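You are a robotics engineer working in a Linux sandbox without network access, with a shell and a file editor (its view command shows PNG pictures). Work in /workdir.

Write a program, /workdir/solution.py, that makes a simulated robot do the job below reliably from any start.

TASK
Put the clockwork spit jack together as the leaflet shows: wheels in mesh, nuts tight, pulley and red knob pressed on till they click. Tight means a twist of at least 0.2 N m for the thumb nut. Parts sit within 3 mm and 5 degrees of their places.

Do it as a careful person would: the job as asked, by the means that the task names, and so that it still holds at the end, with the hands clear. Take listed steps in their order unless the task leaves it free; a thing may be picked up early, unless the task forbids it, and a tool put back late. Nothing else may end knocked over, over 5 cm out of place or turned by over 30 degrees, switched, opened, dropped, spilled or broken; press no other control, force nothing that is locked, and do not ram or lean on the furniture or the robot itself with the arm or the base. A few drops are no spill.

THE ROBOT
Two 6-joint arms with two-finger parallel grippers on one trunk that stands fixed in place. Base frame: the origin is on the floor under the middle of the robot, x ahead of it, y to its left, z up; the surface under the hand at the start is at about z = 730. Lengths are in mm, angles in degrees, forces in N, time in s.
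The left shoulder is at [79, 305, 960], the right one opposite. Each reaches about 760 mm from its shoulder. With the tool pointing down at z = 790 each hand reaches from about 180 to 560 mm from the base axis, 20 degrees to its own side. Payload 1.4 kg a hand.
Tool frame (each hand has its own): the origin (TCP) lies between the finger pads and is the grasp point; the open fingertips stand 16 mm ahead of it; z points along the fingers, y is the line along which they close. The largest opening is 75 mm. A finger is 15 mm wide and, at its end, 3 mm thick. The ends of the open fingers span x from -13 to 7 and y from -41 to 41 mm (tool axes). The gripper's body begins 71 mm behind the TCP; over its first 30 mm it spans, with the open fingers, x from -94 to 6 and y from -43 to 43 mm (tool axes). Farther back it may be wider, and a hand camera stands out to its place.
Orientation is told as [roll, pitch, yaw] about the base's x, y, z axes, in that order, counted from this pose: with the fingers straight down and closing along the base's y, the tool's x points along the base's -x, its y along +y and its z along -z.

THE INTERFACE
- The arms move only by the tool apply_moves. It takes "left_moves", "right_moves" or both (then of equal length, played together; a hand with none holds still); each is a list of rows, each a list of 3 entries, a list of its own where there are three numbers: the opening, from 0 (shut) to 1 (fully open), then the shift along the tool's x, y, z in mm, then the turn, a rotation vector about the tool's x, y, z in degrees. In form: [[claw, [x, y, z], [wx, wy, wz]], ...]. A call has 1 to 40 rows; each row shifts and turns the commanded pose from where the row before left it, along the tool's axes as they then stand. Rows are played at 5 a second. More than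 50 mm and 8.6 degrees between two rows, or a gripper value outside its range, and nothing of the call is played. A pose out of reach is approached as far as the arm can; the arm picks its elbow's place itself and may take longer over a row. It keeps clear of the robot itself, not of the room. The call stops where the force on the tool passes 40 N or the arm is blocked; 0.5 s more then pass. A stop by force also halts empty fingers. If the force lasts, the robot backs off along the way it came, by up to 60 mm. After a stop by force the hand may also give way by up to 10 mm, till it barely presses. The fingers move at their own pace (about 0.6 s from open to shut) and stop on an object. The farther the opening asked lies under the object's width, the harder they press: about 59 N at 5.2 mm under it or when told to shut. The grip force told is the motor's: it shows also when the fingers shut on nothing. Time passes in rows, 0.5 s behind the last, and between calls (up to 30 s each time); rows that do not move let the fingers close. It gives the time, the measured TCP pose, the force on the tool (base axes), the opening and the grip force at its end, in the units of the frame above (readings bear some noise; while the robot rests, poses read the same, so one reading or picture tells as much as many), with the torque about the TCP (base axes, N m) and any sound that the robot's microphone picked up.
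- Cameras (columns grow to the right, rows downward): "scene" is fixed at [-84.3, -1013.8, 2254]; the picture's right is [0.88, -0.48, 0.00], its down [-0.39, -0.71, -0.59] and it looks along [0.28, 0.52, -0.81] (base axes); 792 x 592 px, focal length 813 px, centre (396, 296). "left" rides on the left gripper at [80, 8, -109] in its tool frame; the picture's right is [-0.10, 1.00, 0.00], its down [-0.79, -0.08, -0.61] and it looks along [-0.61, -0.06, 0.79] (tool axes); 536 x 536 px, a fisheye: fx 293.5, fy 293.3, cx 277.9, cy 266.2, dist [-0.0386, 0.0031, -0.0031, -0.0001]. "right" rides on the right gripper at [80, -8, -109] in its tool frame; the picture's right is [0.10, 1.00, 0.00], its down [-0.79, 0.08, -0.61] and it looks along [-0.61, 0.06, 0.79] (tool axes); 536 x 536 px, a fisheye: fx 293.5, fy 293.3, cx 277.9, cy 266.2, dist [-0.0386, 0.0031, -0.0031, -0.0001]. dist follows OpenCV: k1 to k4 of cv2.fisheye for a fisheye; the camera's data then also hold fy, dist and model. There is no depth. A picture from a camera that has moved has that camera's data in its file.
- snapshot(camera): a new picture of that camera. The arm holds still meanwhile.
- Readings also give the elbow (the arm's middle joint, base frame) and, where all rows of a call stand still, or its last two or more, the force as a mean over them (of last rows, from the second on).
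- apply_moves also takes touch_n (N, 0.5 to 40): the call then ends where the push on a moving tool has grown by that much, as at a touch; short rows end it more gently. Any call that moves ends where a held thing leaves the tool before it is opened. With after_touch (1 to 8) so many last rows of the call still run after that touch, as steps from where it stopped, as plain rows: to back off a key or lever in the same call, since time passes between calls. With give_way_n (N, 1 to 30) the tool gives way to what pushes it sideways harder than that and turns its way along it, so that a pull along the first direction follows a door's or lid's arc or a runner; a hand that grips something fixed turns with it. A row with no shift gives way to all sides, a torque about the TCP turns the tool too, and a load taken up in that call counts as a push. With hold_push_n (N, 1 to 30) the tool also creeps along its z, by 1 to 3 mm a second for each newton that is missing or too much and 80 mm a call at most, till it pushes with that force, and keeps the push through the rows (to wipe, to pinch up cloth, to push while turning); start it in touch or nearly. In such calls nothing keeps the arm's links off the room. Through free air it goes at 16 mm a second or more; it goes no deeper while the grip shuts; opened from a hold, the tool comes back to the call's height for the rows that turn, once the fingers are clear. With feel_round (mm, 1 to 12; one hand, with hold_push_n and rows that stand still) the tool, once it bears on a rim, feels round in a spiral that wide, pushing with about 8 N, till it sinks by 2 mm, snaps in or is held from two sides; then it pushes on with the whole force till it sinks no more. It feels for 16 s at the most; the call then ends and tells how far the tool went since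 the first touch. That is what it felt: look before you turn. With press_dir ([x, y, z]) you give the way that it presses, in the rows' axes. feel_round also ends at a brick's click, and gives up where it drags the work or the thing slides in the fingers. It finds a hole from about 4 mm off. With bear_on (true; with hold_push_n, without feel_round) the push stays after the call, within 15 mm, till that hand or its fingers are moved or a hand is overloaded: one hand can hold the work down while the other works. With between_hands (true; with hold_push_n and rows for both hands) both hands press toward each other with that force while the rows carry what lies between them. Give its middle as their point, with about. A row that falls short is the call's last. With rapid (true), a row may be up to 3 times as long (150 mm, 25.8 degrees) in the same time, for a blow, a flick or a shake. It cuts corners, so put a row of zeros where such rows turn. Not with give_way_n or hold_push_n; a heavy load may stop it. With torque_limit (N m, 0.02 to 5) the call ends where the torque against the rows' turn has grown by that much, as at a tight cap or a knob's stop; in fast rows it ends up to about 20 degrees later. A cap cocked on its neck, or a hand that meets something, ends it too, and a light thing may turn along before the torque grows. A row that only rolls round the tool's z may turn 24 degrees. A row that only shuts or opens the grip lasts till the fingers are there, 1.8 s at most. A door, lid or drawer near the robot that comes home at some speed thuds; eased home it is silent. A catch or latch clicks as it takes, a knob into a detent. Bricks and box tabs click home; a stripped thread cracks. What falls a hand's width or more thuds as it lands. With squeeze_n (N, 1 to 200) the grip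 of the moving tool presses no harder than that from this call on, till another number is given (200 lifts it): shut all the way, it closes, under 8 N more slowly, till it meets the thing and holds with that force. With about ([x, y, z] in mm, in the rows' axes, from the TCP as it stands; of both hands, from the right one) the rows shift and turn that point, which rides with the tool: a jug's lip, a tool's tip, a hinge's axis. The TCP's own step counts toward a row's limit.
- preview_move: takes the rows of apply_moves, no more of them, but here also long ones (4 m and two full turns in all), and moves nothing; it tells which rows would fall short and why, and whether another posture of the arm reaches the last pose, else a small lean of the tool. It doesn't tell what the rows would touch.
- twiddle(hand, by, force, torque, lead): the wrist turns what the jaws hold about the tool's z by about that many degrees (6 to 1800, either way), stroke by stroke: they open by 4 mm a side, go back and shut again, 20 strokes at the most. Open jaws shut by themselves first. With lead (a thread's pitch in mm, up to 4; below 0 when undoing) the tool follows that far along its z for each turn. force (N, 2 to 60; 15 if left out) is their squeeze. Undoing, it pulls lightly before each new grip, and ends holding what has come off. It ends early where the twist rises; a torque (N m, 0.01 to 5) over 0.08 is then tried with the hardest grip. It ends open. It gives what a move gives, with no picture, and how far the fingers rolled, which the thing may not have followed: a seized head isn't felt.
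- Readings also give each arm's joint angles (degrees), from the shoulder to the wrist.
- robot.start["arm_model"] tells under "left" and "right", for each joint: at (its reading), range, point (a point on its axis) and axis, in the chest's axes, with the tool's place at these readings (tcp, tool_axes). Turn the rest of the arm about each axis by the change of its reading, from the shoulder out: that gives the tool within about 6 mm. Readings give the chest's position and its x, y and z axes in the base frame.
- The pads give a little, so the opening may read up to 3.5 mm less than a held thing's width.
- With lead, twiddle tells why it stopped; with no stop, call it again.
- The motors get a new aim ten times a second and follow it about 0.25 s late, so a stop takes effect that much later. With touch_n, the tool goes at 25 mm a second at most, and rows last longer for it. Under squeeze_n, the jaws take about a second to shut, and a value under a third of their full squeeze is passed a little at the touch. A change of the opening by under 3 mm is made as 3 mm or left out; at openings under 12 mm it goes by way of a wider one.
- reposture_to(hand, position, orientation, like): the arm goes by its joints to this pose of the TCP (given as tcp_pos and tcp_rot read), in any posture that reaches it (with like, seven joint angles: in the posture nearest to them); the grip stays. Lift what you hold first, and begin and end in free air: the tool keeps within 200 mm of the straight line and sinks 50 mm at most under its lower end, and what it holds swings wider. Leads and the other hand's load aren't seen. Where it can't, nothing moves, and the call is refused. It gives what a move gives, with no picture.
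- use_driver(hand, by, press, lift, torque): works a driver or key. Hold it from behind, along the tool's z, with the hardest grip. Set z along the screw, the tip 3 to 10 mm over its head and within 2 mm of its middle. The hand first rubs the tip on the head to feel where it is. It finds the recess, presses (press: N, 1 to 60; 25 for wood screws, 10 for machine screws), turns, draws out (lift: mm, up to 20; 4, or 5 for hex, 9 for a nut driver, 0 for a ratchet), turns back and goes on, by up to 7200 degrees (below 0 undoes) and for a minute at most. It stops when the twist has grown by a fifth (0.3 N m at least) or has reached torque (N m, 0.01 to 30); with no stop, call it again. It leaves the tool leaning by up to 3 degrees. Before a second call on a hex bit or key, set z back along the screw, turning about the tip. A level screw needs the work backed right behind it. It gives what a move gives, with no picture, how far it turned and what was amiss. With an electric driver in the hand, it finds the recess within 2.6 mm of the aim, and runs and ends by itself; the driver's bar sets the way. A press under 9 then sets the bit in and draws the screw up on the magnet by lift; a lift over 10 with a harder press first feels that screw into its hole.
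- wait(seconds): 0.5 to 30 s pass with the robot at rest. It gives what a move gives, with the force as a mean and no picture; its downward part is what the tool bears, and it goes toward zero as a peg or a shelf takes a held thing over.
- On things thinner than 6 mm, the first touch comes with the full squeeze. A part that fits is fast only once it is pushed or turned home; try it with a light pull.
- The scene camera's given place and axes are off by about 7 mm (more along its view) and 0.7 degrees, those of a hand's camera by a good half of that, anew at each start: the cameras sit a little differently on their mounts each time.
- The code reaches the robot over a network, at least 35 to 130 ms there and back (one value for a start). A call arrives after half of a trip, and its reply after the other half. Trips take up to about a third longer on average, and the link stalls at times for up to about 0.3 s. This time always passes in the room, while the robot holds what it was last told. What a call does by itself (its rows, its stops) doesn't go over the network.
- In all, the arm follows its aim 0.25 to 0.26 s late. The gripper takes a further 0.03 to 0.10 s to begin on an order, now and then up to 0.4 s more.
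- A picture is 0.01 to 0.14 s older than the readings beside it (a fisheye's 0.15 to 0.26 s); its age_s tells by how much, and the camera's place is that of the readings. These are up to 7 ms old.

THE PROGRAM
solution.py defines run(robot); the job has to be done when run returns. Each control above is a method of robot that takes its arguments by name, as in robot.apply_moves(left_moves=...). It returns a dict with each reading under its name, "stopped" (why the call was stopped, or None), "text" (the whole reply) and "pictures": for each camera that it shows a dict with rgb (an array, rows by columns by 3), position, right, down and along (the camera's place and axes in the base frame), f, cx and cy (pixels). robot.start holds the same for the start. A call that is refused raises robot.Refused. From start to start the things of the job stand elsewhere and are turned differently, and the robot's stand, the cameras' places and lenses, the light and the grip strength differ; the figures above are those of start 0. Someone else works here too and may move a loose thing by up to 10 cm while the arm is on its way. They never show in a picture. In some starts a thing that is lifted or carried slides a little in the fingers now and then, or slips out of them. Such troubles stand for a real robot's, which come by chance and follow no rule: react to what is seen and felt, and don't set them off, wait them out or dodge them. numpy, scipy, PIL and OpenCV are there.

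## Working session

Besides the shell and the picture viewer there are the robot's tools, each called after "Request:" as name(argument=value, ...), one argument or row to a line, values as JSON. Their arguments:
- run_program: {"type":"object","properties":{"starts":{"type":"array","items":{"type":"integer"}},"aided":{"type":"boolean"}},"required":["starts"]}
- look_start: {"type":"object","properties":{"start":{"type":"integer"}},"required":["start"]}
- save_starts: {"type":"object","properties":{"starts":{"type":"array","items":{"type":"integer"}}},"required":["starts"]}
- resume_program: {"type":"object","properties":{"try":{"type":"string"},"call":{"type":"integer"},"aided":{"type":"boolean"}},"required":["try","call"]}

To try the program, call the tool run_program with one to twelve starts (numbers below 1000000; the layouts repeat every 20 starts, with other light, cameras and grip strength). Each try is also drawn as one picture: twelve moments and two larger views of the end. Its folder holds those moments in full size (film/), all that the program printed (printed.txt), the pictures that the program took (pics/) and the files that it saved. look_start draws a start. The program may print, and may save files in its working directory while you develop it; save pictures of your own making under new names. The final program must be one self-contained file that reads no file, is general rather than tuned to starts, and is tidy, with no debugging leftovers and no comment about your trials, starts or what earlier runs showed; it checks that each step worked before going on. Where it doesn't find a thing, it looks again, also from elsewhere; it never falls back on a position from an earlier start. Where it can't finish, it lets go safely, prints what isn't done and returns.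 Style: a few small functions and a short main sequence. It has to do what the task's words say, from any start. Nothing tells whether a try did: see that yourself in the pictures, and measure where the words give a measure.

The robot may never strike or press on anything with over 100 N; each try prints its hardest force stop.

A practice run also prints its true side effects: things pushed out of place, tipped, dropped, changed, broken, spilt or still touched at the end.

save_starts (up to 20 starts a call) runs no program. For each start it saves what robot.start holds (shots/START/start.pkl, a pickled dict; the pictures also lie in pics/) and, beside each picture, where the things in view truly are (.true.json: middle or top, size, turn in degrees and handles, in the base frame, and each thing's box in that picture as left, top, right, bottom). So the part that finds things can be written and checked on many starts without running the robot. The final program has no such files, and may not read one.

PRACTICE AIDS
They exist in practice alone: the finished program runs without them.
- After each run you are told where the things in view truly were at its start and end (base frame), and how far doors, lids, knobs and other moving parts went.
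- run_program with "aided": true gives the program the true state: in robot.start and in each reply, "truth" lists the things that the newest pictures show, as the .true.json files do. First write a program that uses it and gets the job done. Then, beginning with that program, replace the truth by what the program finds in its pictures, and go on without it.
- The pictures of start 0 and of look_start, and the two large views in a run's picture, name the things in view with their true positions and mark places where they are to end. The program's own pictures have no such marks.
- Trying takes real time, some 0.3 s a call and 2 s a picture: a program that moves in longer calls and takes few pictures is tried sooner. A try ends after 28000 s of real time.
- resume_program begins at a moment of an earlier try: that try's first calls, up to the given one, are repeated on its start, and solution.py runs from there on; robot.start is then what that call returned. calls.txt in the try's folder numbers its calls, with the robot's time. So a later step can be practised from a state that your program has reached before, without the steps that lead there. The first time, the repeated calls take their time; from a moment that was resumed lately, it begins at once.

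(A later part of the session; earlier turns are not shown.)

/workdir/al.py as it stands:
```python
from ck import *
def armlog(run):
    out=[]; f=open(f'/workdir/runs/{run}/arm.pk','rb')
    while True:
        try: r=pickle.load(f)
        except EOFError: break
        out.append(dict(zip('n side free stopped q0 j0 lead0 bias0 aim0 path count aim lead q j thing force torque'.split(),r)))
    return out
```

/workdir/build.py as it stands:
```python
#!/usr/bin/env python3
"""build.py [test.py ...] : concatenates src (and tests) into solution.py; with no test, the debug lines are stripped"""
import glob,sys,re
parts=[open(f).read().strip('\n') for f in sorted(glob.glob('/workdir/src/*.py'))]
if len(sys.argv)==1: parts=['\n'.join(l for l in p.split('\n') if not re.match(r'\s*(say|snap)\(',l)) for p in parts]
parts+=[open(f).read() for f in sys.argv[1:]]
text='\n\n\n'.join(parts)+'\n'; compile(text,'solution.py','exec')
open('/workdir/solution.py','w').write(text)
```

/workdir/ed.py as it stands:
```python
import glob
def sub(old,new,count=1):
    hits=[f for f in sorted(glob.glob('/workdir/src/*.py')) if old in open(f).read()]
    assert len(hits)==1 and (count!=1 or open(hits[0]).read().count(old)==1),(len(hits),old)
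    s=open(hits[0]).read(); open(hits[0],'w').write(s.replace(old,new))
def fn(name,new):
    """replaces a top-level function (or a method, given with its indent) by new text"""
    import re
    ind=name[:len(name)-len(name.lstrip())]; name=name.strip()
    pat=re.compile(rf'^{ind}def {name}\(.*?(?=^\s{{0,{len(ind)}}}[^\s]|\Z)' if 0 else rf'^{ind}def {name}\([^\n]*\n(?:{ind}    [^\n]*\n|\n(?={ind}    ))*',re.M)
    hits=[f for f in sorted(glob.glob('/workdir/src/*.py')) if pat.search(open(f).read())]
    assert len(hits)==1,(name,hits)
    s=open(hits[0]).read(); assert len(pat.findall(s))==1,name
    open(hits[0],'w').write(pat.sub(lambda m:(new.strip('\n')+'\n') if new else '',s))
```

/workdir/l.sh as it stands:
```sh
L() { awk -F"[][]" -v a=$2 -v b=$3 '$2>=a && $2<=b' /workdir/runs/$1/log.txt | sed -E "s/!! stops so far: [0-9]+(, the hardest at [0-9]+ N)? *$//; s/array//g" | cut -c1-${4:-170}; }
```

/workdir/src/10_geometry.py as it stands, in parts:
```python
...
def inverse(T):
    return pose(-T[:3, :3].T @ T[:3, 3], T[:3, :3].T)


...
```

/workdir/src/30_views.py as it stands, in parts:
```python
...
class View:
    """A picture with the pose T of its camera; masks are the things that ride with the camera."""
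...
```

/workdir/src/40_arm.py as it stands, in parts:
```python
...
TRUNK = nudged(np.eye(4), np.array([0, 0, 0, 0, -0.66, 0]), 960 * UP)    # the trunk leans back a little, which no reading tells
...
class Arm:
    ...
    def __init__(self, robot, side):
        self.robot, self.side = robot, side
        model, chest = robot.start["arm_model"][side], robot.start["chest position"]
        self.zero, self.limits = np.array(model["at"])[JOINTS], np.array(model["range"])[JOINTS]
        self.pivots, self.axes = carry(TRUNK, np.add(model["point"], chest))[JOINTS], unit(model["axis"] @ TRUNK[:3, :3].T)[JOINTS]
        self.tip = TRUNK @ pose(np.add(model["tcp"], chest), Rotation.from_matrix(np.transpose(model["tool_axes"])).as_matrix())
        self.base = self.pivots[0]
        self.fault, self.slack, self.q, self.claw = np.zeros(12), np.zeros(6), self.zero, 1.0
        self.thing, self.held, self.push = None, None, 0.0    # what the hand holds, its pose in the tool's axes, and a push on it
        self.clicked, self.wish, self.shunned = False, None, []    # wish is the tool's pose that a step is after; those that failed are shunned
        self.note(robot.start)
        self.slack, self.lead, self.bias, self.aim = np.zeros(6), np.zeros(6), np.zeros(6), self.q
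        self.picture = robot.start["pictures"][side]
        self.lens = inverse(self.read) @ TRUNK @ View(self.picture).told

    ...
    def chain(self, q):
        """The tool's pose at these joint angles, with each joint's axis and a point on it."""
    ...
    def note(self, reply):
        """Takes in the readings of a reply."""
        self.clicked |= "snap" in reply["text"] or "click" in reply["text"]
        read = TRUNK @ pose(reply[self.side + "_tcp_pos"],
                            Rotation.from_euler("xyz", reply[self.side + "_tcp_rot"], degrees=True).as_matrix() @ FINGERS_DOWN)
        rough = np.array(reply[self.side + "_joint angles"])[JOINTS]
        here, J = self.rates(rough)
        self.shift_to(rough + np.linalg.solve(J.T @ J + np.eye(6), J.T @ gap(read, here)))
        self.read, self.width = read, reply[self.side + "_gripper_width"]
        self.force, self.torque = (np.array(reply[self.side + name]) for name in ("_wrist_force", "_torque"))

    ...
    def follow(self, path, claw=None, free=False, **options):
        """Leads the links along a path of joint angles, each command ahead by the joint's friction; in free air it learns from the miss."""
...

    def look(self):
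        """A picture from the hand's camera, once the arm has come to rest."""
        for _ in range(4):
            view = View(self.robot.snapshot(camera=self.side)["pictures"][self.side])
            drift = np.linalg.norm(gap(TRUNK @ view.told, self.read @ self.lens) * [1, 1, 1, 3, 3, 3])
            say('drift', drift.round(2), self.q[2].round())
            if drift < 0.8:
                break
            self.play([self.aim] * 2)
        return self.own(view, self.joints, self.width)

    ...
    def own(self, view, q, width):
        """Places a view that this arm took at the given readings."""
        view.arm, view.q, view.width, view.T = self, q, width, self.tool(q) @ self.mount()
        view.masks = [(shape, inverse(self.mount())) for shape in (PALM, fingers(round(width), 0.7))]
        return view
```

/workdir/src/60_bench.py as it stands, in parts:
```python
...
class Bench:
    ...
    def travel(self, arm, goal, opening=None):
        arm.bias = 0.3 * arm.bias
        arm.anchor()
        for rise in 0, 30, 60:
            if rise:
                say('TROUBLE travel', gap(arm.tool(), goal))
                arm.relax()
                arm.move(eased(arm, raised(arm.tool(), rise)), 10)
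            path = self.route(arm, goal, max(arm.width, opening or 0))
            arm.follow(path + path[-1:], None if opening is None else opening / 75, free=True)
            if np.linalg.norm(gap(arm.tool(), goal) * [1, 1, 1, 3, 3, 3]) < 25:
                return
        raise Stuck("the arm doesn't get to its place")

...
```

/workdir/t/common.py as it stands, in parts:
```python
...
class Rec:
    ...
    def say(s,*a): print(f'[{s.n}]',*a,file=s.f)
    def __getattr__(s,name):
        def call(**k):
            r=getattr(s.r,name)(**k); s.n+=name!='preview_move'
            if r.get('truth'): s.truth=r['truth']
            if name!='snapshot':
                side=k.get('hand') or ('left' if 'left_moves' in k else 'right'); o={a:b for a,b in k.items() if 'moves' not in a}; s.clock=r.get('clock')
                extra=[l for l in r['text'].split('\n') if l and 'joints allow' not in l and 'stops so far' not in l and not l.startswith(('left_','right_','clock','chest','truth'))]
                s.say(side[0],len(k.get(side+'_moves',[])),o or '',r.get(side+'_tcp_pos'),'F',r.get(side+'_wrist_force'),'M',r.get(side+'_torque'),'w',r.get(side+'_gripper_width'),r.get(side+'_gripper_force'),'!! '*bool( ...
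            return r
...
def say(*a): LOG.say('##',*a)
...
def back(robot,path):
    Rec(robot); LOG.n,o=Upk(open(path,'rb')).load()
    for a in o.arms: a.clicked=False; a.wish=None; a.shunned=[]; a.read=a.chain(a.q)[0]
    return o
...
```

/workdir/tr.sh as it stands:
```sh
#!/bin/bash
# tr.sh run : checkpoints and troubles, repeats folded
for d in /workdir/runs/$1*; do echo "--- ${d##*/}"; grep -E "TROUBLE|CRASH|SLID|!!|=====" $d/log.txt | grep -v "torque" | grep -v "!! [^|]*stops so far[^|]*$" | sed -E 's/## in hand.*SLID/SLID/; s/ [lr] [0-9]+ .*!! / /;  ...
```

Request:
run_program(
  starts=[4],
  aided=true,
)

```text
start 4: the program ran to its end; ended at 35 s after 43 calls; force stops 0; side effects: none; picture: runs/039_start4/film.png
truly, at the start (base frame, mm): jack frame middle [606.0, -73.0, 790.0], turned -90.0 degrees; spring barrel middle [629.0, 107.0, 769.0], turned 107.0 degrees; large wheel middle [569.0, 197.0, 777.0], turned -90.0 degrees; small wheel middle [564.0, 279.0, 769.0], turned -90.0 degrees; fan fly middle [472.0, 405.0, 739.0], turned 177.0 degrees; steel pillar middle [434.0, 45.0, 737.0], turned -92.0 degrees; steel pillar middle [633.0, 302.0, 770.0], turned 62.0 degrees; steel pillar middle [427.0, 284.0, 737.0], turned -89.0 degrees; brass bridge middle [634.0, -399.0, 776.0], turned -90.0 degrees; ratchet middle [491.0, 112.0, 746.0], turned -154.0 degrees; steel pawl middle [479.0, 301.0, 746.0], turned 157.0 degrees; winding key middle [508.0, -495.0, 763.0], turned -109.0 degrees; bronze bell middle [456.0, -49.0, 753.0], turned 115.0 degrees; thumb nut middle [543.0, -223.0, 749.0], turned 105.0 degrees; thumb nut middle [474.0, -131.0, 749.0], turned -5.0 degrees; thumb nut middle [520.0, -359.0, 749.0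], turned -37.0 degrees
truly, at the end (base frame, mm): jack frame middle [606.0, -73.0, 790.0], turned -90.0 degrees; spring barrel middle [629.0, 107.0, 769.0], turned 107.0 degrees; large wheel middle [569.0, 197.0, 777.0], turned -90.0 degrees; small wheel middle [564.0, 279.0, 769.0], turned -90.0 degrees; fan fly middle [472.0, 405.0, 739.0], turned 177.0 degrees; steel pillar middle [434.0, 45.0, 737.0], turned -92.0 degrees; steel pillar middle [633.0, 302.0, 770.0], turned 62.0 degrees; steel pillar middle [427.0, 284.0, 737.0], turned -89.0 degrees; brass bridge middle [634.0, -399.0, 776.0], turned -90.0 degrees; ratchet middle [491.0, 112.0, 746.0], turned -154.0 degrees; steel pawl middle [479.0, 301.0, 746.0], turned 157.0 degrees; winding key middle [508.0, -495.0, 763.0], turned -109.0 degrees; bronze bell middle [456.0, -49.0, 753.0], turned 115.0 degrees; thumb nut middle [543.0, -223.0, 749.0], turned 105.0 degrees; thumb nut middle [474.0, -131.0, 749.0], turned -5.0 degrees; thumb nut middle [520.0, -359.0, 749.0], turned -37.0 degrees
```

```bash
cd /workdir && grep "##" runs/039_start4/log.txt
```

```text
[1] ## start [0.0, -0.1, -0.0, -0.01, -0.0, 0.04] [0.01, -0.0, 0.0, 0.05, 0.03, 0.01] 90.0
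[3] ## still [0.1, 0.1, 0.0, -0.01, -0.01, 0.03] [0.01, -0.02, 0.01, 0.02, 0.04, 0.03] 90.0
[5] ## moved [-0.58, -0.42, 0.43, -0.02, 0.16, 0.06] [-0.0, -0.01, 0.0, 0.01, -0.0, 0.03] 98.0
[6] ## again [-0.46, -0.32, 0.51, -0.02, 0.16, 0.05] [-0.0, -0.01, 0.0, 0.01, -0.0, 0.03] 98.0
[8] ## still [-0.27, -0.52, 0.04, -0.02, 0.07, 0.05] [-0.0, -0.01, 0.01, 0.02, 0.01, 0.02] 98.0
[10] ## moved [-1.25, -0.5, -0.14, -0.02, -0.04, -0.03] [-0.0, -0.0, -0.0, -0.02, -0.01, -0.0] 73.0
[11] ## again [-1.25, -0.5, -0.14, -0.02, -0.04, -0.03] [-0.0, -0.0, -0.0, -0.02, -0.01, -0.0] 73.0
[13] ## still [-1.19, -0.58, -0.14, -0.02, -0.05, -0.03] [-0.0, 0.0, -0.0, -0.03, -0.0, -0.01] 73.0
[15] ## moved [-0.08, -0.36, -0.55, -0.07, 0.1, 0.04] [0.0, -0.0, -0.01, 0.01, -0.0, 0.0] 86.0
[16] ## again [-0.03, -0.36, -0.46, -0.07, 0.1, 0.03] [0.0, -0.0, -0.01, 0.01, -0.0, 0.0] 86.0
[18] ## still [-0.18, -0.23, -0.6, -0.06, 0.1, 0.04] [-0.01, -0.01, 0.0, 0.02, -0.03, 0.01] 86.0
[20] ## moved [-1.69, -1.03, 0.5, 0.03, -0.02, 0.04] [-0.0, -0.0, 0.0, 0.01, 0.0, 0.0] 36.0
[21] ## again [-1.77, -0.99, 0.56, 0.02, -0.02, 0.04] [-0.0, -0.0, 0.0, 0.01, 0.0, 0.0] 36.0
[23] ## still [-1.5, -1.02, 0.73, 0.02, -0.02, 0.03] [0.0, 0.0, 0.01, -0.01, 0.03, -0.0] 36.0
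[25] ## moved [0.01, -0.13, -0.2, -0.06, 0.02, 0.11] [0.01, -0.01, -0.0, 0.03, 0.04, 0.02] 63.0
[26] ## again [0.01, -0.13, -0.2, -0.06, 0.02, 0.11] [0.01, -0.01, -0.0, 0.03, 0.04, 0.02] 63.0
[28] ## still [-0.1, -0.13, -0.37, -0.06, 0.01, 0.12] [0.01, 0.0, 0.0, 0.01, 0.04, 0.02] 63.0
[30] ## moved [-0.35, -0.24, -0.24, -0.11, 0.05, 0.09] [-0.01, 0.0, -0.0, -0.02, -0.03, 0.01] 51.0
[31] ## again [-0.35, -0.24, -0.24, -0.11, 0.05, 0.09] [-0.01, 0.0, -0.0, -0.02, -0.03, 0.01] 51.0
[33] ## still [-0.21, -0.34, -0.21, -0.12, 0.04, 0.08] [-0.0, 0.0, 0.0, -0.02, -0.01, -0.0] 51.0
[35] ## moved [-0.9, -0.08, 0.04, -0.04, 0.03, 0.07] [-0.01, -0.01, -0.0, 0.03, -0.05, -0.0] 86.0
[36] ## again [-0.9, -0.08, 0.04, -0.04, 0.03, 0.07] [-0.01, -0.01, -0.0, 0.03, -0.05, -0.0] 86.0
[38] ## still [-0.87, -0.08, 0.13, -0.04, 0.03, 0.07] [-0.01, -0.0, -0.01, 0.02, -0.04, -0.0] 86.0
[40] ## moved [-0.32, -0.11, -0.07, 0.01, 0.01, 0.12] [0.0, -0.01, 0.0, 0.02, 0.02, 0.05] 54.0
[41] ## again [-0.32, -0.11, -0.07, 0.01, 0.01, 0.12] [0.0, -0.01, 0.0, 0.02, 0.02, 0.05] 54.0
[43] ## still [-0.27, -0.01, 0.01, 0.01, 0.0, 0.13] [0.01, -0.01, 0.0, 0.03, 0.04, 0.06] 54.0
```

```bash
cd /workdir && . ./l.sh; L 034_start15 130 150 200; echo; L 034_start15 304 320 200; echo;  L 034_start10 111 130 200; python3 - <<'EOF'
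import sys; sys.path.insert(0,'/workdir')
from al import *
import numpy as np
np.set_printoptions(precision=1,suppress=True,linewidth=200)
for run,ns in (('034_start15',(133,134,306)),('034_start10',(114,))):
    for r in armlog(run):
        if r[0] in ns: print(run,r[0],r[1],'n',r[10]); print(r[9]); print('aim',r[11],'q',r[13])
EOF
```

```text
[130] ## jack 0.7 [-0.3  0.4  1.3  0.3  0.2  0.2]
[130] ## ===== s0 clock 397.1 cpu 81 MB 335 00:26
[130] ## plan spring barrel 0 cost 1.6 1.3 1
[131] r 40  [304.9, -455.9, 929.2] F [0.9, -0.5, -0.4] M [-0.02, 0.01, -0.01] w 21.7 0.0 
[132] r 2  [297.3, -463.1, 930.5] F [2.1, -0.7, 0.7] M [-0.02, 0.01, 0.0] w 21.7 0.2 
[133] l 40  [578.7, 263.2, 863.5] F [2.7, 0.0, 0.0] M [0.02, 0.03, -0.01] w 29.8 0.0 
[134] l 12  [597.0, 194.7, 831.5] F [-7.2, 1.4, -0.5] M [-0.03, -0.07, -0.02] w 29.8 0.1 
[135] ## approach spring barrel left 204 [10.8 -1.8  2.2 -0.1  0.1  0. ] 16 [-1.6  0.  46. ] [ 0.3  0.  -0.9]
[135] ## TROUBLE the spring barrel isn't where it was
[136] l 38  [558.8, 177.4, 807.2] F [-0.6, 0.9, 0.6] M [0.0, 0.0, 0.02] w 75.0 0.2 
[138] l 16  [571.1, 185.8, 829.4] F [0.2, 0.4, 0.8] M [0.05, 0.04, -0.01] w 75.0 0.1 
[140] l 35  [589.3, 231.6, 830.5] F [0.7, -0.4, 0.7] M [-0.02, 0.02, -0.02] w 75.0 0.1 
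[142] l 22  [594.5, 213.5, 830.3] F [0.5, -0.1, 0.6] M [-0.02, 0.02, -0.02] w 75.0 0.1 
[143] ## inspect spring barrel 230 ((0.3123645303509592, 0.11708472622023625), 0)
[143] ## plan spring barrel 0 cost 1.2 3.2 1
[144] l 31  [592.8, 195.9, 815.8] F [2.6, -0.4, 0.3] M [0.0, 0.02, 0.03] w 30.0 0.1 
[145] ## approach spring barrel left 247 [ 0.1  0.7  0.   0.1 -0.  -0. ] 16 [-3.5  0.  50.6] [ 0.5  0.  -0.9]
[146] l 2  [595.4, 200.6, 800.6] F [-1.6, -0.4, 0.7] M [0.01, 0.0, 0.01] w 30.0 0.0 
[147] l 2  [595.2, 202.2, 799.0] F [0.9, 0.0, 0.8] M [-0.01, 0.04, 0.0] w 30.0 0.0 
[148] l 4  [595.6, 201.6, 785.9] F [-0.8, 0.3, 0.9] M [-0.02, 0.05, -0.02] w 30.0 0.1 
[148] ## at [-1.  -0.6  0.4] [-0.1  0.1 -0.5  0.3 -0.1 -0.1]
[149] l 1 {'squeeze_n': 60} [594.6, 201.2, 785.5] F [-0.8, 1.0, 0.8] M [0.0, 0.0, -0.02] w 15.2 54.2 
[150] l 4  [594.4, 200.2, 805.3] F [-0.1, -1.4, -2.2] M [0.02, 0.01, 0.03] w 15.2 54.0 

[304] ## jack 0.48 [ 0.2 -0.9 -0.1 -0.2 -0.   0.1]
[304] ## height pillar 1 [(0.44, -0.2), (0.3, 3.6), (0.27, 5.0), (0.13, 9.6), (0.11, 11.0)] [-0.   0.3 -0.2 -0.1  0.2 -0.2]
[304] ## ===== s6 clock 721.4 cpu 92 MB 335 00:29
[304] ## plan pillar 0 cost 2.3 1.2 1
[305] l 40  [525.1, 234.8, 869.9] F [2.1, -0.6, 0.2] M [0.01, 0.07, -0.01] w 30.2 0.1 
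[306] l 28  [588.7, 410.5, 804.0] F [2.0, -0.3, 0.1] M [-0.06, 0.03, -0.01] w 30.2 0.0 
[307] ## approach pillar left 20 [-8.  -1.6  0.1 -0.   0.  -0. ] 15.6 [-1.6  0.  43.5] [ 0.3  0.  -0.9]
[307] ## TROUBLE the pillar isn't where it was
[308] l 39  [570.4, 455.9, 788.9] F [-3.0, -2.6, 0.6] M [0.0, 0.03, -0.01] w 74.6 0.0 
[310] l 40  [548.3, 392.2, 829.7] F [4.7, 0.3, 0.2] M [-0.03, 0.02, -0.01] w 74.6 0.1 
[311] l 12  [582.2, 383.1, 830.6] F [-3.4, -0.3, 0.1] M [-0.01, -0.04, 0.03] w 74.6 0.2 
[313] l 35  [577.5, 435.9, 830.1] F [0.4, 0.4, 1.6] M [-0.04, 0.03, 0.04] w 74.6 0.2 
[315] l 17  [602.9, 400.7, 808.7] F [-2.9, -1.5, -0.1] M [0.0, -0.03, -0.03] w 74.6 0.0 
[316] ## inspect pillar 76 ((0.1733198100792197, 0.13779106275069958), 0)
[316] ## plan pillar 0 cost 1.2 3.2 1
[317] l 35  [598.6, 405.9, 816.2] F [-0.2, 0.1, 0.0] M [0.02, 0.04, -0.01] w 29.3 0.1 
[318] ## approach pillar left 124 [-1.1  2.  -0.1 -0.  -0.   0. ] 15.6 [-1.9  0.  43.2] [ 0.5  0.  -0.9]
[319] l 3  [597.4, 412.8, 792.9] F [0.1, -0.4, 0.7] M [-0.01, 0.06, 0.0] w 29.3 0.0 
[320] l 2  [598.4, 408.0, 790.6] F [-3.3, -0.5, -0.5] M [0.01, 0.01, -0.02] w 29.3 0.1 

[111] ## jack 0.68 [-1.3 -1.6  1.7  0.1  0.2  0.8]
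[111] ## ===== s0 clock 352.2 cpu 75 MB 319 00:26
[111] ## plan spring barrel 0 cost 1.7 3.3 1
[112] r 32  [302.4, -462.8, 930.4] F [0.8, 0.1, 0.0] M [-0.05, -0.02, 0.04] w 20.6 0.0 
[113] l 40  [607.1, 190.4, 858.6] F [-6.3, 1.4, -0.3] M [0.0, 0.03, -0.07] w 30.4 0.0 
[114] l 11  [616.1, 102.3, 826.2] F [-4.2, 1.8, 0.3] M [-0.03, -0.02, -0.04] w 30.4 0.0 
[115] ## approach spring barrel left 260 [ 7.9 -2.9  1.2  0.1  0.  -0. ] 16 [-3.5  0.  50.6] [ 0.5  0.  -0.9]
[115] ## TROUBLE the spring barrel isn't where it was
[116] l 33  [584.3, 89.4, 814.8] F [-0.7, 0.0, 1.0] M [0.01, 0.01, 0.02] w 74.9 0.1 
[118] l 23  [578.7, 105.0, 833.9] F [3.3, -2.2, 0.8] M [0.05, 0.03, -0.03] w 74.9 0.1 
[120] l 36  [614.9, 139.2, 830.1] F [0.3, 0.9, 0.9] M [-0.01, 0.01, -0.02] w 74.9 0.1 
[122] l 6  [602.2, 123.0, 838.5] F [5.9, -1.4, -0.1] M [-0.05, 0.0, -0.08] w 74.9 0.0 
[123] ## inspect spring barrel 284 ((0.2183623634353153, 0.13057296821980147), 0)
[123] ## plan spring barrel 0 cost 1.5 6.5 1
[124] l 16  [617.8, 100.4, 811.8] F [2.6, -1.6, -0.6] M [-0.01, 0.06, 0.01] w 30.4 0.0 
[125] ## approach spring barrel left 200 [ 0.3  0.1 -0.2  0.1 -0.  -0. ] 16 [-4.5  0.  49.9] [ 0.6  0.  -0.8]
[126] l 2  [618.0, 107.8, 798.3] F [-4.5, 1.5, 0.3] M [0.0, -0.05, 0.03] w 30.4 0.2 
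[127] l 4  [617.8, 108.4, 784.7] F [3.3, -2.3, 0.5] M [0.04, 0.05, 0.02] w 30.4 0.1 
[127] ## at [ 0.6 -1.1  0.2] [-0.2 -0.3  0.2  0.1 -0.1 -0.2]
[128] l 1 {'squeeze_n': 60} [618.1, 108.2, 783.0] F [0.3, -0.9, 2.6] M [0.06, 0.07, 0.01] w 15.4 56.6 
[129] l 4  [614.5, 106.7, 801.9] F [-0.5, -0.4, -3.4] M [-0.04, 0.01, -0.02] w 15.4 56.6 
[130] ## in hand (46, ([ 1.7, -0.5,  0. ,  0.1,  0.5, -0. ])) (47, ([ 1.6, -0.5,  0.2,  0.2,  0.4,  0. ])) 
[130] ## next True 6.6 0
[130] ## next True 6.6 0Traceback (most recent call last):
  File "<stdin>", line 7, in <module>
KeyError: 0
```

```bash
cd /workdir && cat > _e.py <<'EOF'
from ed import *
sub('''        self.read, self.width = read, reply[self.side + "_gripper_width"]
''','''        self.width = reply[self.side + "_gripper_width"]
''')
sub('inverse(self.read) @ TRUNK','inverse(self.chain(self.q)[0]) @ TRUNK')
fn('    look','''
    def look(self):
        return self.own(View(self.robot.snapshot(camera=self.side)["pictures"][self.side]), self.joints, self.width)
''')
sub('arm.follow(path + path[-1:], None','arm.follow(path + path[-1:] * 3, None')
EOF
python3 _e.py; sed -i 's/; a.read=a.chain(a.q)\[0\]//' t/common.py
python3 - <<'EOF'
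s=open('/workdir/t/common.py').read()
s=s.replace("o={a:b for a,b in k.items() if 'moves' not in a};","o={a:b for a,b in k.items() if 'moves' not in a} if name!='reposture_to' else 'anchor';")
s=s.replace("            r=getattr(s.r,name)(**k); s.n+=name!='preview_move'","            try: r=getattr(s.r,name)(**k)\n            except s.Refused as e: s.say('!! REFUSED',name,str(e)[:200]); raise\n            s.n+=name!='preview_move'")
open('/workdir/t/common.py','w').write(s)
EOF
python3 build.py t/common.py
```

```text
(no output)
```

Request:
run_program(
  starts=[4,7,11,14,16,18],
  aided=true,
)

```text
start 4: the program ran to its end; ended at 5641 s after 2206 calls; force stops 0; side effects: none; picture: runs/040_start4/film.png
truly, at the start (base frame, mm): jack frame middle [606.0, -73.0, 790.0], turned -90.0 degrees; spring barrel middle [629.0, 107.0, 769.0], turned 107.0 degrees; large wheel middle [569.0, 197.0, 777.0], turned -90.0 degrees; small wheel middle [564.0, 279.0, 769.0], turned -90.0 degrees; fan fly middle [472.0, 405.0, 739.0], turned 177.0 degrees; steel pillar middle [434.0, 45.0, 737.0], turned -92.0 degrees; steel pillar middle [633.0, 302.0, 770.0], turned 62.0 degrees; steel pillar middle [427.0, 284.0, 737.0], turned -89.0 degrees; brass bridge middle [634.0, -399.0, 776.0], turned -90.0 degrees; ratchet middle [491.0, 112.0, 746.0], turned -154.0 degrees; steel pawl middle [479.0, 301.0, 746.0], turned 157.0 degrees; winding key middle [508.0, -495.0, 763.0], turned -109.0 degrees; bronze bell middle [456.0, -49.0, 753.0], turned 115.0 degrees; thumb nut middle [543.0, -223.0, 749.0], turned 105.0 degrees; thumb nut middle [474.0, -131.0, 749.0], turned -5.0 degrees; thumb nut middle [520.0, -359.0, 749.0], turned -37.0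 degrees
truly, at the end (base frame, mm): jack frame middle [312.0, -2.0, 778.0], turned -89.0 degrees; spring barrel middle [310.0, 50.0, 771.0], turned 41.0 degrees; large wheel middle [320.0, 11.0, 779.0], turned 151.0 degrees; small wheel middle [305.0, -21.0, 770.0], turned 149.0 degrees; fan fly middle [318.0, -49.0, 771.0], turned 17.0 degrees; steel pillar middle [270.0, 85.0, 771.0], turned -101.0 degrees; steel pillar middle [313.0, -92.0, 771.0], turned -5.0 degrees; steel pillar middle [349.0, 87.0, 771.0], turned -35.0 degrees; brass bridge middle [311.0, -3.0, 821.0], turned -89.0 degrees; ratchet middle [491.0, 112.0, 746.0], turned -153.0 degrees; steel pawl middle [479.0, 301.0, 746.0], turned 157.0 degrees; winding key middle [508.0, -495.0, 763.0], turned -109.0 degrees; bronze bell middle [456.0, -49.0, 753.0], turned 115.0 degrees; thumb nut middle [543.0, -223.0, 749.0], turned 105.0 degrees; thumb nut middle [474.0, -131.0, 749.0], turned -5.0 degrees; thumb nut middle [520.0, -359.0, 749.0], turned -37.0 degrees
Not done, as a bridge is nowhere to be seen: bridge, thumb nut, thumb nut, thumb nut, ratchet, pawl, key, pulley, bell, red knob

start 7: the program ran to its end; ended at 7224 s after 2801 calls; force stops 0; side effects: none; picture: runs/040_start7/film.png
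truly, at the start (base frame, mm): jack frame middle [641.0, -74.0, 790.0], turned 88.0 degrees; spring barrel middle [673.0, 123.0, 769.0], turned -6.0 degrees; large wheel middle [483.0, 195.0, 777.0], turned 94.0 degrees; small wheel middle [650.0, 276.0, 769.0], turned 128.0 degrees; fan fly middle [470.0, 340.0, 769.0], turned 171.0 degrees; steel pillar middle [646.0, 216.0, 770.0], turned -46.0 degrees; steel pillar middle [572.0, 290.0, 770.0], turned 47.0 degrees; steel pillar middle [466.0, 3.0, 770.0], turned 78.0 degrees; brass bridge middle [625.0, -407.0, 776.0], turned -90.0 degrees; ratchet middle [521.0, 292.0, 746.0], turned 101.0 degrees; steel pawl middle [485.0, -44.0, 746.0], turned 125.0 degrees; winding key middle [544.0, -152.0, 763.0], turned 94.0 degrees; bronze bell middle [476.0, -118.0, 757.0], turned -41.0 degrees; thumb nut middle [445.0, -274.0, 743.0], turned -87.0 degrees; thumb nut middle [539.0, -42.0, 749.0], turned -178.0 degrees; thumb nut middle [478.0, -220.0, 749.0], turned 28.0 degrees
truly, at the end (base frame, mm): jack frame middle [318.0, 3.0, 778.0], turned -90.0 degrees; spring barrel middle [318.0, 56.0, 771.0], turned -32.0 degrees; large wheel middle [327.0, 16.0, 779.0], turned 45.0 degrees; small wheel middle [310.0, -15.0, 770.0], turned 6.0 degrees; fan fly middle [323.0, -43.0, 771.0], turned 119.0 degrees; steel pillar middle [317.0, -86.0, 771.0], turned -147.0 degrees; steel pillar middle [278.0, 92.0, 771.0], turned -27.0 degrees; steel pillar middle [359.0, 91.0, 771.0], turned 81.0 degrees; brass bridge middle [318.0, 3.0, 821.0], turned -91.0 degrees; ratchet middle [521.0, 292.0, 746.0], turned 101.0 degrees; steel pawl middle [485.0, -44.0, 746.0], turned 125.0 degrees; winding key middle [544.0, -152.0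, 763.0], turned 94.0 degrees; bronze bell middle [476.0, -118.0, 757.0], turned -41.0 degrees; thumb nut middle [278.0, 92.0, 811.0], turned -91.0 degrees; thumb nut middle [358.0, 91.0, 811.0], turned 108.0 degrees; thumb nut middle [513.0, -169.0, 749.0], turned 40.0 degrees
Not done, as a thumb nut is nowhere to be seen: thumb nut, ratchet, pawl, key, pulley, bell, red knob

start 11: the program ran to its end; ended at 1977 s after 867 calls; force stops 0; side effects: none; picture: runs/040_start11/film.png
truly, at the start (base frame, mm): jack frame middle [606.0, -73.0, 790.0], turned -90.0 degrees; spring barrel middle [589.0, 105.0, 769.0], turned -90.0 degrees; large wheel middle [544.0, 202.0, 777.0], turned -15.0 degrees; small wheel middle [671.0, 207.0, 769.0], turned -152.0 degrees; fan fly middle [642.0, 321.0, 769.0], turned 132.0 degrees; steel pillar middle [482.0, -120.0, 770.0], turned -23.0 degrees; steel pillar middle [521.0, 66.0, 770.0], turned -125.0 degrees; steel pillar middle [455.0, 67.0, 758.0], turned 74.0 degrees; brass bridge middle [634.0, -399.0, 776.0], turned -90.0 degrees; ratchet middle [519.0, 339.0, 746.0], turned -88.0 degrees; steel pawl middle [458.0, 117.0, 734.0], turned -81.0 degrees; winding key middle [438.0, -487.0, 736.0], turned -88.0 degrees; bronze bell middle [566.0, -243.0, 757.0], turned -90.0 degrees; thumb nut middle [497.0, 12.0, 749.0], turned 90.0 degrees; thumb nut middle [482.0, -61.0, 749.0], turned 180.0 degrees; thumb nut middle [499.0, -384.0, 749.0], turned -144.0 degrees
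truly, at the end (base frame, mm): jack frame middle [312.0, 5.0, 778.0], turned -89.0 degrees; spring barrel middle [311.0, 58.0, 771.0], turned -147.0 degrees; large wheel middle [321.0, 18.0, 779.0], turned -68.0 degrees; small wheel middle [305.0, -13.0, 770.0], turned 105.0 degrees; steel pillar middle [313.0, -85.0, 771.0], turned 38.0 degrees; steel pillar middle [270.0, 92.0, 771.0], turned 174.0 degrees; steel pillar middle [350.0, 94.0, 771.0], turned 55.0 degrees; brass bridge middle [312.0, 5.0, 821.0], turned -89.0 degrees; ratchet middle [311.0, 58.0, 808.0], turned -178.0 degrees; steel pawl middle [458.0, 111.0, 734.0], turned -123.0 degrees; winding key middle [438.0, -487.0, 736.0], turned -88.0 degrees; bronze bell middle [577.0, -243.0, 757.0], turned -92.0 degrees; thumb nut middle [350.0, 94.0, 811.0], turned -7.0 degrees; thumb nut middle [270.0, 92.0, 811.0], turned -169.0 degrees; thumb nut middle [314.0, -85.0, 811.0], turned -147.0 degrees; boxwood pulley middle [474.0, -233.0, 748.0], turned -31.0 degrees
Not done, as no grasp brings the pawl to its place: pawl, key, pulley, bell, red knob

start 14: the program ran to its end; ended at 2779 s after 1347 calls; force stops 3, the hardest at 64 N; side effects: none; picture: runs/040_start14/film.png
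truly, at the start (base frame, mm): jack frame middle [556.0, 27.0, 790.0], turned -90.0 degrees; spring barrel middle [539.0, 205.0, 769.0], turned -90.0 degrees; large wheel middle [591.0, 310.0, 777.0], turned -24.0 degrees; small wheel middle [488.0, 308.0, 769.0], turned 19.0 degrees; fan fly middle [491.0, 477.0, 758.0], turned -32.0 degrees; steel pillar middle [414.0, 474.0, 758.0], turned 72.0 degrees; steel pillar middle [459.0, 120.0, 770.0], turned 137.0 degrees; steel pillar middle [478.0, 171.0, 770.0], turned -120.0 degrees; brass bridge middle [584.0, -299.0, 776.0], turned -90.0 degrees; ratchet middle [571.0, 425.0, 746.0], turned 56.0 degrees; steel pawl middle [437.0, 43.0, 746.0], turned -155.0 degrees; winding key middle [440.0, -449.0, 736.0], turned 20.0 degrees; bronze bell middle [449.0, -98.0, 757.0], turned 9.0 degrees; thumb nut middle [493.0, -222.0, 749.0], turned -136.0 degrees; thumb nut middle [404.0, -221.0, 737.0], turned -1.0 degrees; thumb nut middle [457.0, -362.0, 749.0], turned -105.0 degrees
truly, at the end (base frame, mm): jack frame middle [323.0, 8.0, 778.0], turned -89.0 degrees; spring barrel middle [322.0, 60.0, 771.0], turned -124.0 degrees; large wheel middle [332.0, 21.0, 779.0], turned -103.0 degrees; small wheel middle [316.0, -10.0, 770.0], turned -73.0 degrees; steel pillar middle [325.0, -82.0, 771.0], turned -38.0 degrees; steel pillar middle [361.0, 96.0, 771.0], turned 134.0 degrees; steel pillar middle [281.0, 95.0, 771.0], turned -151.0 degrees; brass bridge middle [323.0, 6.0, 821.0], turned -89.0 degrees; ratchet middle [322.0, 61.0, 808.0], turned -88.0 degrees; steel pawl middle [310.0, 80.0, 808.0], turned -116.0 degrees; winding key middle [322.0, 60.0, 834.0], turned -89.0 degrees; bronze bell middle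 [324.0, -37.0, 823.0], turned 29.0 degrees; thumb nut middle [281.0, 95.0, 811.0], turned -135.0 degrees; thumb nut middle [361.0, 96.0, 811.0], turned -30.0 degrees; thumb nut middle [324.0, -82.0, 811.0], turned -98.0 degrees; boxwood pulley middle [332.0, 21.0, 812.0], turned -26.0 degrees

start 16: the program ran to its end; ended at 2246 s after 1061 calls; force stops 0; side effects: none; picture: runs/040_start16/film.png
truly, at the start (base frame, mm): jack frame middle [554.0, -10.0, 790.0], turned 4.0 degrees; spring barrel middle [535.0, 111.0, 769.0], turned -17.0 degrees; large wheel middle [629.0, 278.0, 777.0], turned -13.0 degrees; small wheel middle [464.0, 244.0, 769.0], turned -175.0 degrees; fan fly middle [569.0, 402.0, 769.0], turned 35.0 degrees; steel pillar middle [410.0, 351.0, 758.0], turned 72.0 degrees; steel pillar middle [585.0, 338.0, 770.0], turned 123.0 degrees; steel pillar middle [603.0, 201.0, 770.0], turned -26.0 degrees; brass bridge middle [584.0, -349.0, 776.0], turned -90.0 degrees; ratchet middle [530.0, 270.0, 746.0], turned 97.0 degrees; steel pawl middle [496.0, 360.0, 746.0], turned -32.0 degrees; winding key middle [408.0, -264.0, 751.0], turned -89.0 degrees; bronze bell middle [491.0, -157.0, 757.0], turned 82.0 degrees; thumb nut middle [498.0, -289.0, 749.0], turned -111.0 degrees; thumb nut middle [489.0, -482.0, 743.0], turned -3.0 degrees; thumb nut middle [404.0, -174.0, 743.0], turned -90.0 degrees
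truly, at the end (base frame, mm): jack frame middle [311.0, -7.0, 778.0], turned -90.0 degrees; spring barrel middle [311.0, 46.0, 771.0], turned -45.0 degrees; large wheel middle [320.0, 6.0, 779.0], turned -81.0 degrees; small wheel middle [304.0, -25.0, 770.0], turned 63.0 degrees; steel pillar middle [351.0, 81.0, 771.0], turned 15.0 degrees; steel pillar middle [312.0, -97.0, 771.0], turned -44.0 degrees; steel pillar middle [271.0, 81.0, 771.0], turned -141.0 degrees; brass bridge middle [311.0, -8.0, 821.0], turned -90.0 degrees; ratchet middle [311.0, 46.0, 808.0], turned 1.0 degrees; steel pawl middle [300.0, 66.0, 808.0], turned -115.0 degrees; winding key middle [311.0, 46.0, 834.0], turned -89.0 degrees; bronze bell middle [311.0, -51.0, 823.0], turned 115.0 degrees; thumb nut middle [271.0, 81.0, 811.0], turned -3.0 degrees; thumb nut middle [311.0, -97.0, 811.0], turned 51.0 degrees; thumb nut middle [351.0, 81.0, 811.0], turned 56.0 degrees; boxwood pulley middle [320.0, 6.0, 812.0], turned 91.0 degrees

start 18: the program ran to its end; ended at 2424 s after 1211 calls; force stops 0; side effects: none; picture: runs/040_start18/film.png
truly, at the start (base frame, mm): jack frame middle [556.0, -73.0, 790.0], turned -90.0 degrees; spring barrel middle [598.0, 121.0, 769.0], turned -154.0 degrees; large wheel middle [607.0, 221.0, 777.0], turned -147.0 degrees; small wheel middle [497.0, 73.0, 769.0], turned -86.0 degrees; fan fly middle [577.0, 338.0, 769.0], turned -33.0 degrees; steel pillar middle [536.0, 287.0, 770.0], turned -84.0 degrees; steel pillar middle [551.0, 380.0, 758.0], turned 100.0 degrees; steel pillar middle [501.0, 336.0, 770.0], turned -118.0 degrees; brass bridge middle [584.0, -399.0, 776.0], turned -90.0 degrees; ratchet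 middle [429.0, 114.0, 746.0], turned -42.0 degrees; steel pawl middle [462.0, -142.0, 746.0], turned -113.0 degrees; winding key middle [455.0, -545.0, 736.0], turned 179.0 degrees; bronze bell middle [516.0, -243.0, 757.0], turned -90.0 degrees; thumb nut middle [458.0, -277.0, 752.0], turned -149.0 degrees; thumb nut middle [453.0, -408.0, 749.0], turned -178.0 degrees; thumb nut middle [446.0, -341.0, 749.0], turned -90.0 degrees
truly, at the end (base frame, mm): jack frame middle [300.0, -25.0, 778.0], turned -89.0 degrees; spring barrel middle [300.0, 28.0, 771.0], turned 150.0 degrees; large wheel middle [309.0, -12.0, 779.0], turned 159.0 degrees; small wheel middle [294.0, -43.0, 770.0], turned -154.0 degrees; fan fly middle [306.0, -71.0, 771.0], turned -59.0 degrees; steel pillar middle [339.0, 64.0, 771.0], turned -130.0 degrees; steel pillar middle [302.0, -114.0, 771.0], turned -6.0 degrees; steel pillar middle [259.0, 63.0, 771.0], turned 139.0 degrees; brass bridge middle [300.0, -25.0, 821.0], turned -90.0 degrees; ratchet middle [299.0, 28.0, 808.0], turned -88.0 degrees; steel pawl middle [289.0, 49.0, 808.0], turned -115.0 degrees; winding key middle [300.0, 28.0, 834.0], turned -89.0 degrees; bronze bell middle [301.0, -68.0, 823.0], turned -57.0 degrees; thumb nut middle [339.0, 64.0, 811.0], turned -94.0 degrees; thumb nut middle [302.0, -115.0, 811.0], turned 172.0 degrees; thumb nut middle [259.0, 63.0, 811.0], turned -61.0 degrees
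```

```bash
cd /workdir; ./tr.sh 040 | cut -c1-1500
```

```text
--- 040_start11
bring_frame[135] s0[159] s1[191] s2[217] s3[242] s4[266] s5[289] s6[318] s7[344] s8[391] s9[505] s10[621] <[637] SLID> s11[783] s12[816] <[825] the fingers missed the pawl> <[849] stopped in row 1 (left hand): the held thing left the tool; the> <[850] the fingers missed the pawl> <[864] no grasp brings the pawl to its place> +++++finished[867] 
--- 040_start14
bring_frame[135] <[142] the frame isn't where it was> ++s0[239] s1[286] s2[312] s3[339] s4[365] s5[397] s6[425] s7[452] s8[499] s9[655] s10[823] s11[1052] s12[1078] s13[1104] <[1121] stopped in row 5 (right hand): the force on the tool passed its> <[1127] stopped in row 3 (right hand): the force on the tool passed its> <[1131] stopped in row 2 (right hand): the force on the tool passed its> <[1133] the fingers missed the key> <[1134] stopped in row 1 (right hand): the arm was blocked; the command> <[1136] right hand out of reach, approached as far as the arm can: row> <[1154] travel [ 16.4 -14.2 -13.1 -3.8 -5.1 -0.2]> <[1157] travel [ 19.9 -14.3 -14. -4.3 -5.4 -0.2]> <[1160] the arm doesn't get to its place> s14[1244] <[1257] the pulley isn't where it was> <[1292] snap> s15[1296] s16[1315] <[1341] snap> finished[1347] 
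--- 040_start16
bring_frame[134] <[147] left hand out of reach, approached as far as the arm can: row 22> <[148] travel [15.3 -5.9 54.8 0.5 -1.5 9.4]> <[150] left hand out of reach, approached as far as the arm can: row 3> s0[160] s1[200] s2[231] s3[254] s4[282] s5[312] s6[340] s7[371] s8[405] s9[577] s10[693] s11[883] s12[908] <[912] the pawl isn't where it was> +s13[966] s14[987] <[1008] snap> s15[1012] s16[1032] <[1055] snap> finished[1061] 
--- 040_start18
bring_frame[134] s0[158] s1[198] s2[227] s3[264] s4[309] s5[343] s6[385] s7[419] s8[454] s9[591] s10[738] <[769] the fingers don't get round the nut> s11[978] s12[1004] s13[1029] s14[1119] <[1141] snap> s15[1145] s16[1173] <[1205] snap> finished[1211] 
--- 040_start4
bring_frame[136] s0[160] <[166] the spring barrel isn't where it was> +s1[220] s2[244] s3[273] s4[334] <[391] stopped in row 4 (left hand): the held thing left the tool; the> <[392] the pillar has slipped out of the fingers> s5[509] s6[539] s7[568] <[595] the bridge isn't where it was> <[638] the bridge doesn't go home> <[894] a bridge is nowhere to be seen> +++++finished[2206] 
--- 040_start7
bring_frame[135] s0[180] s1[214] s2[242] s3[271] s4[294] s5[317] s6[345] s7[378] s8[426] s9[549] <[554] the thumb nut isn't where it was> +s10[882] <[998] a thumb nut is nowhere to be seen> +++++++finished[2801] 
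```

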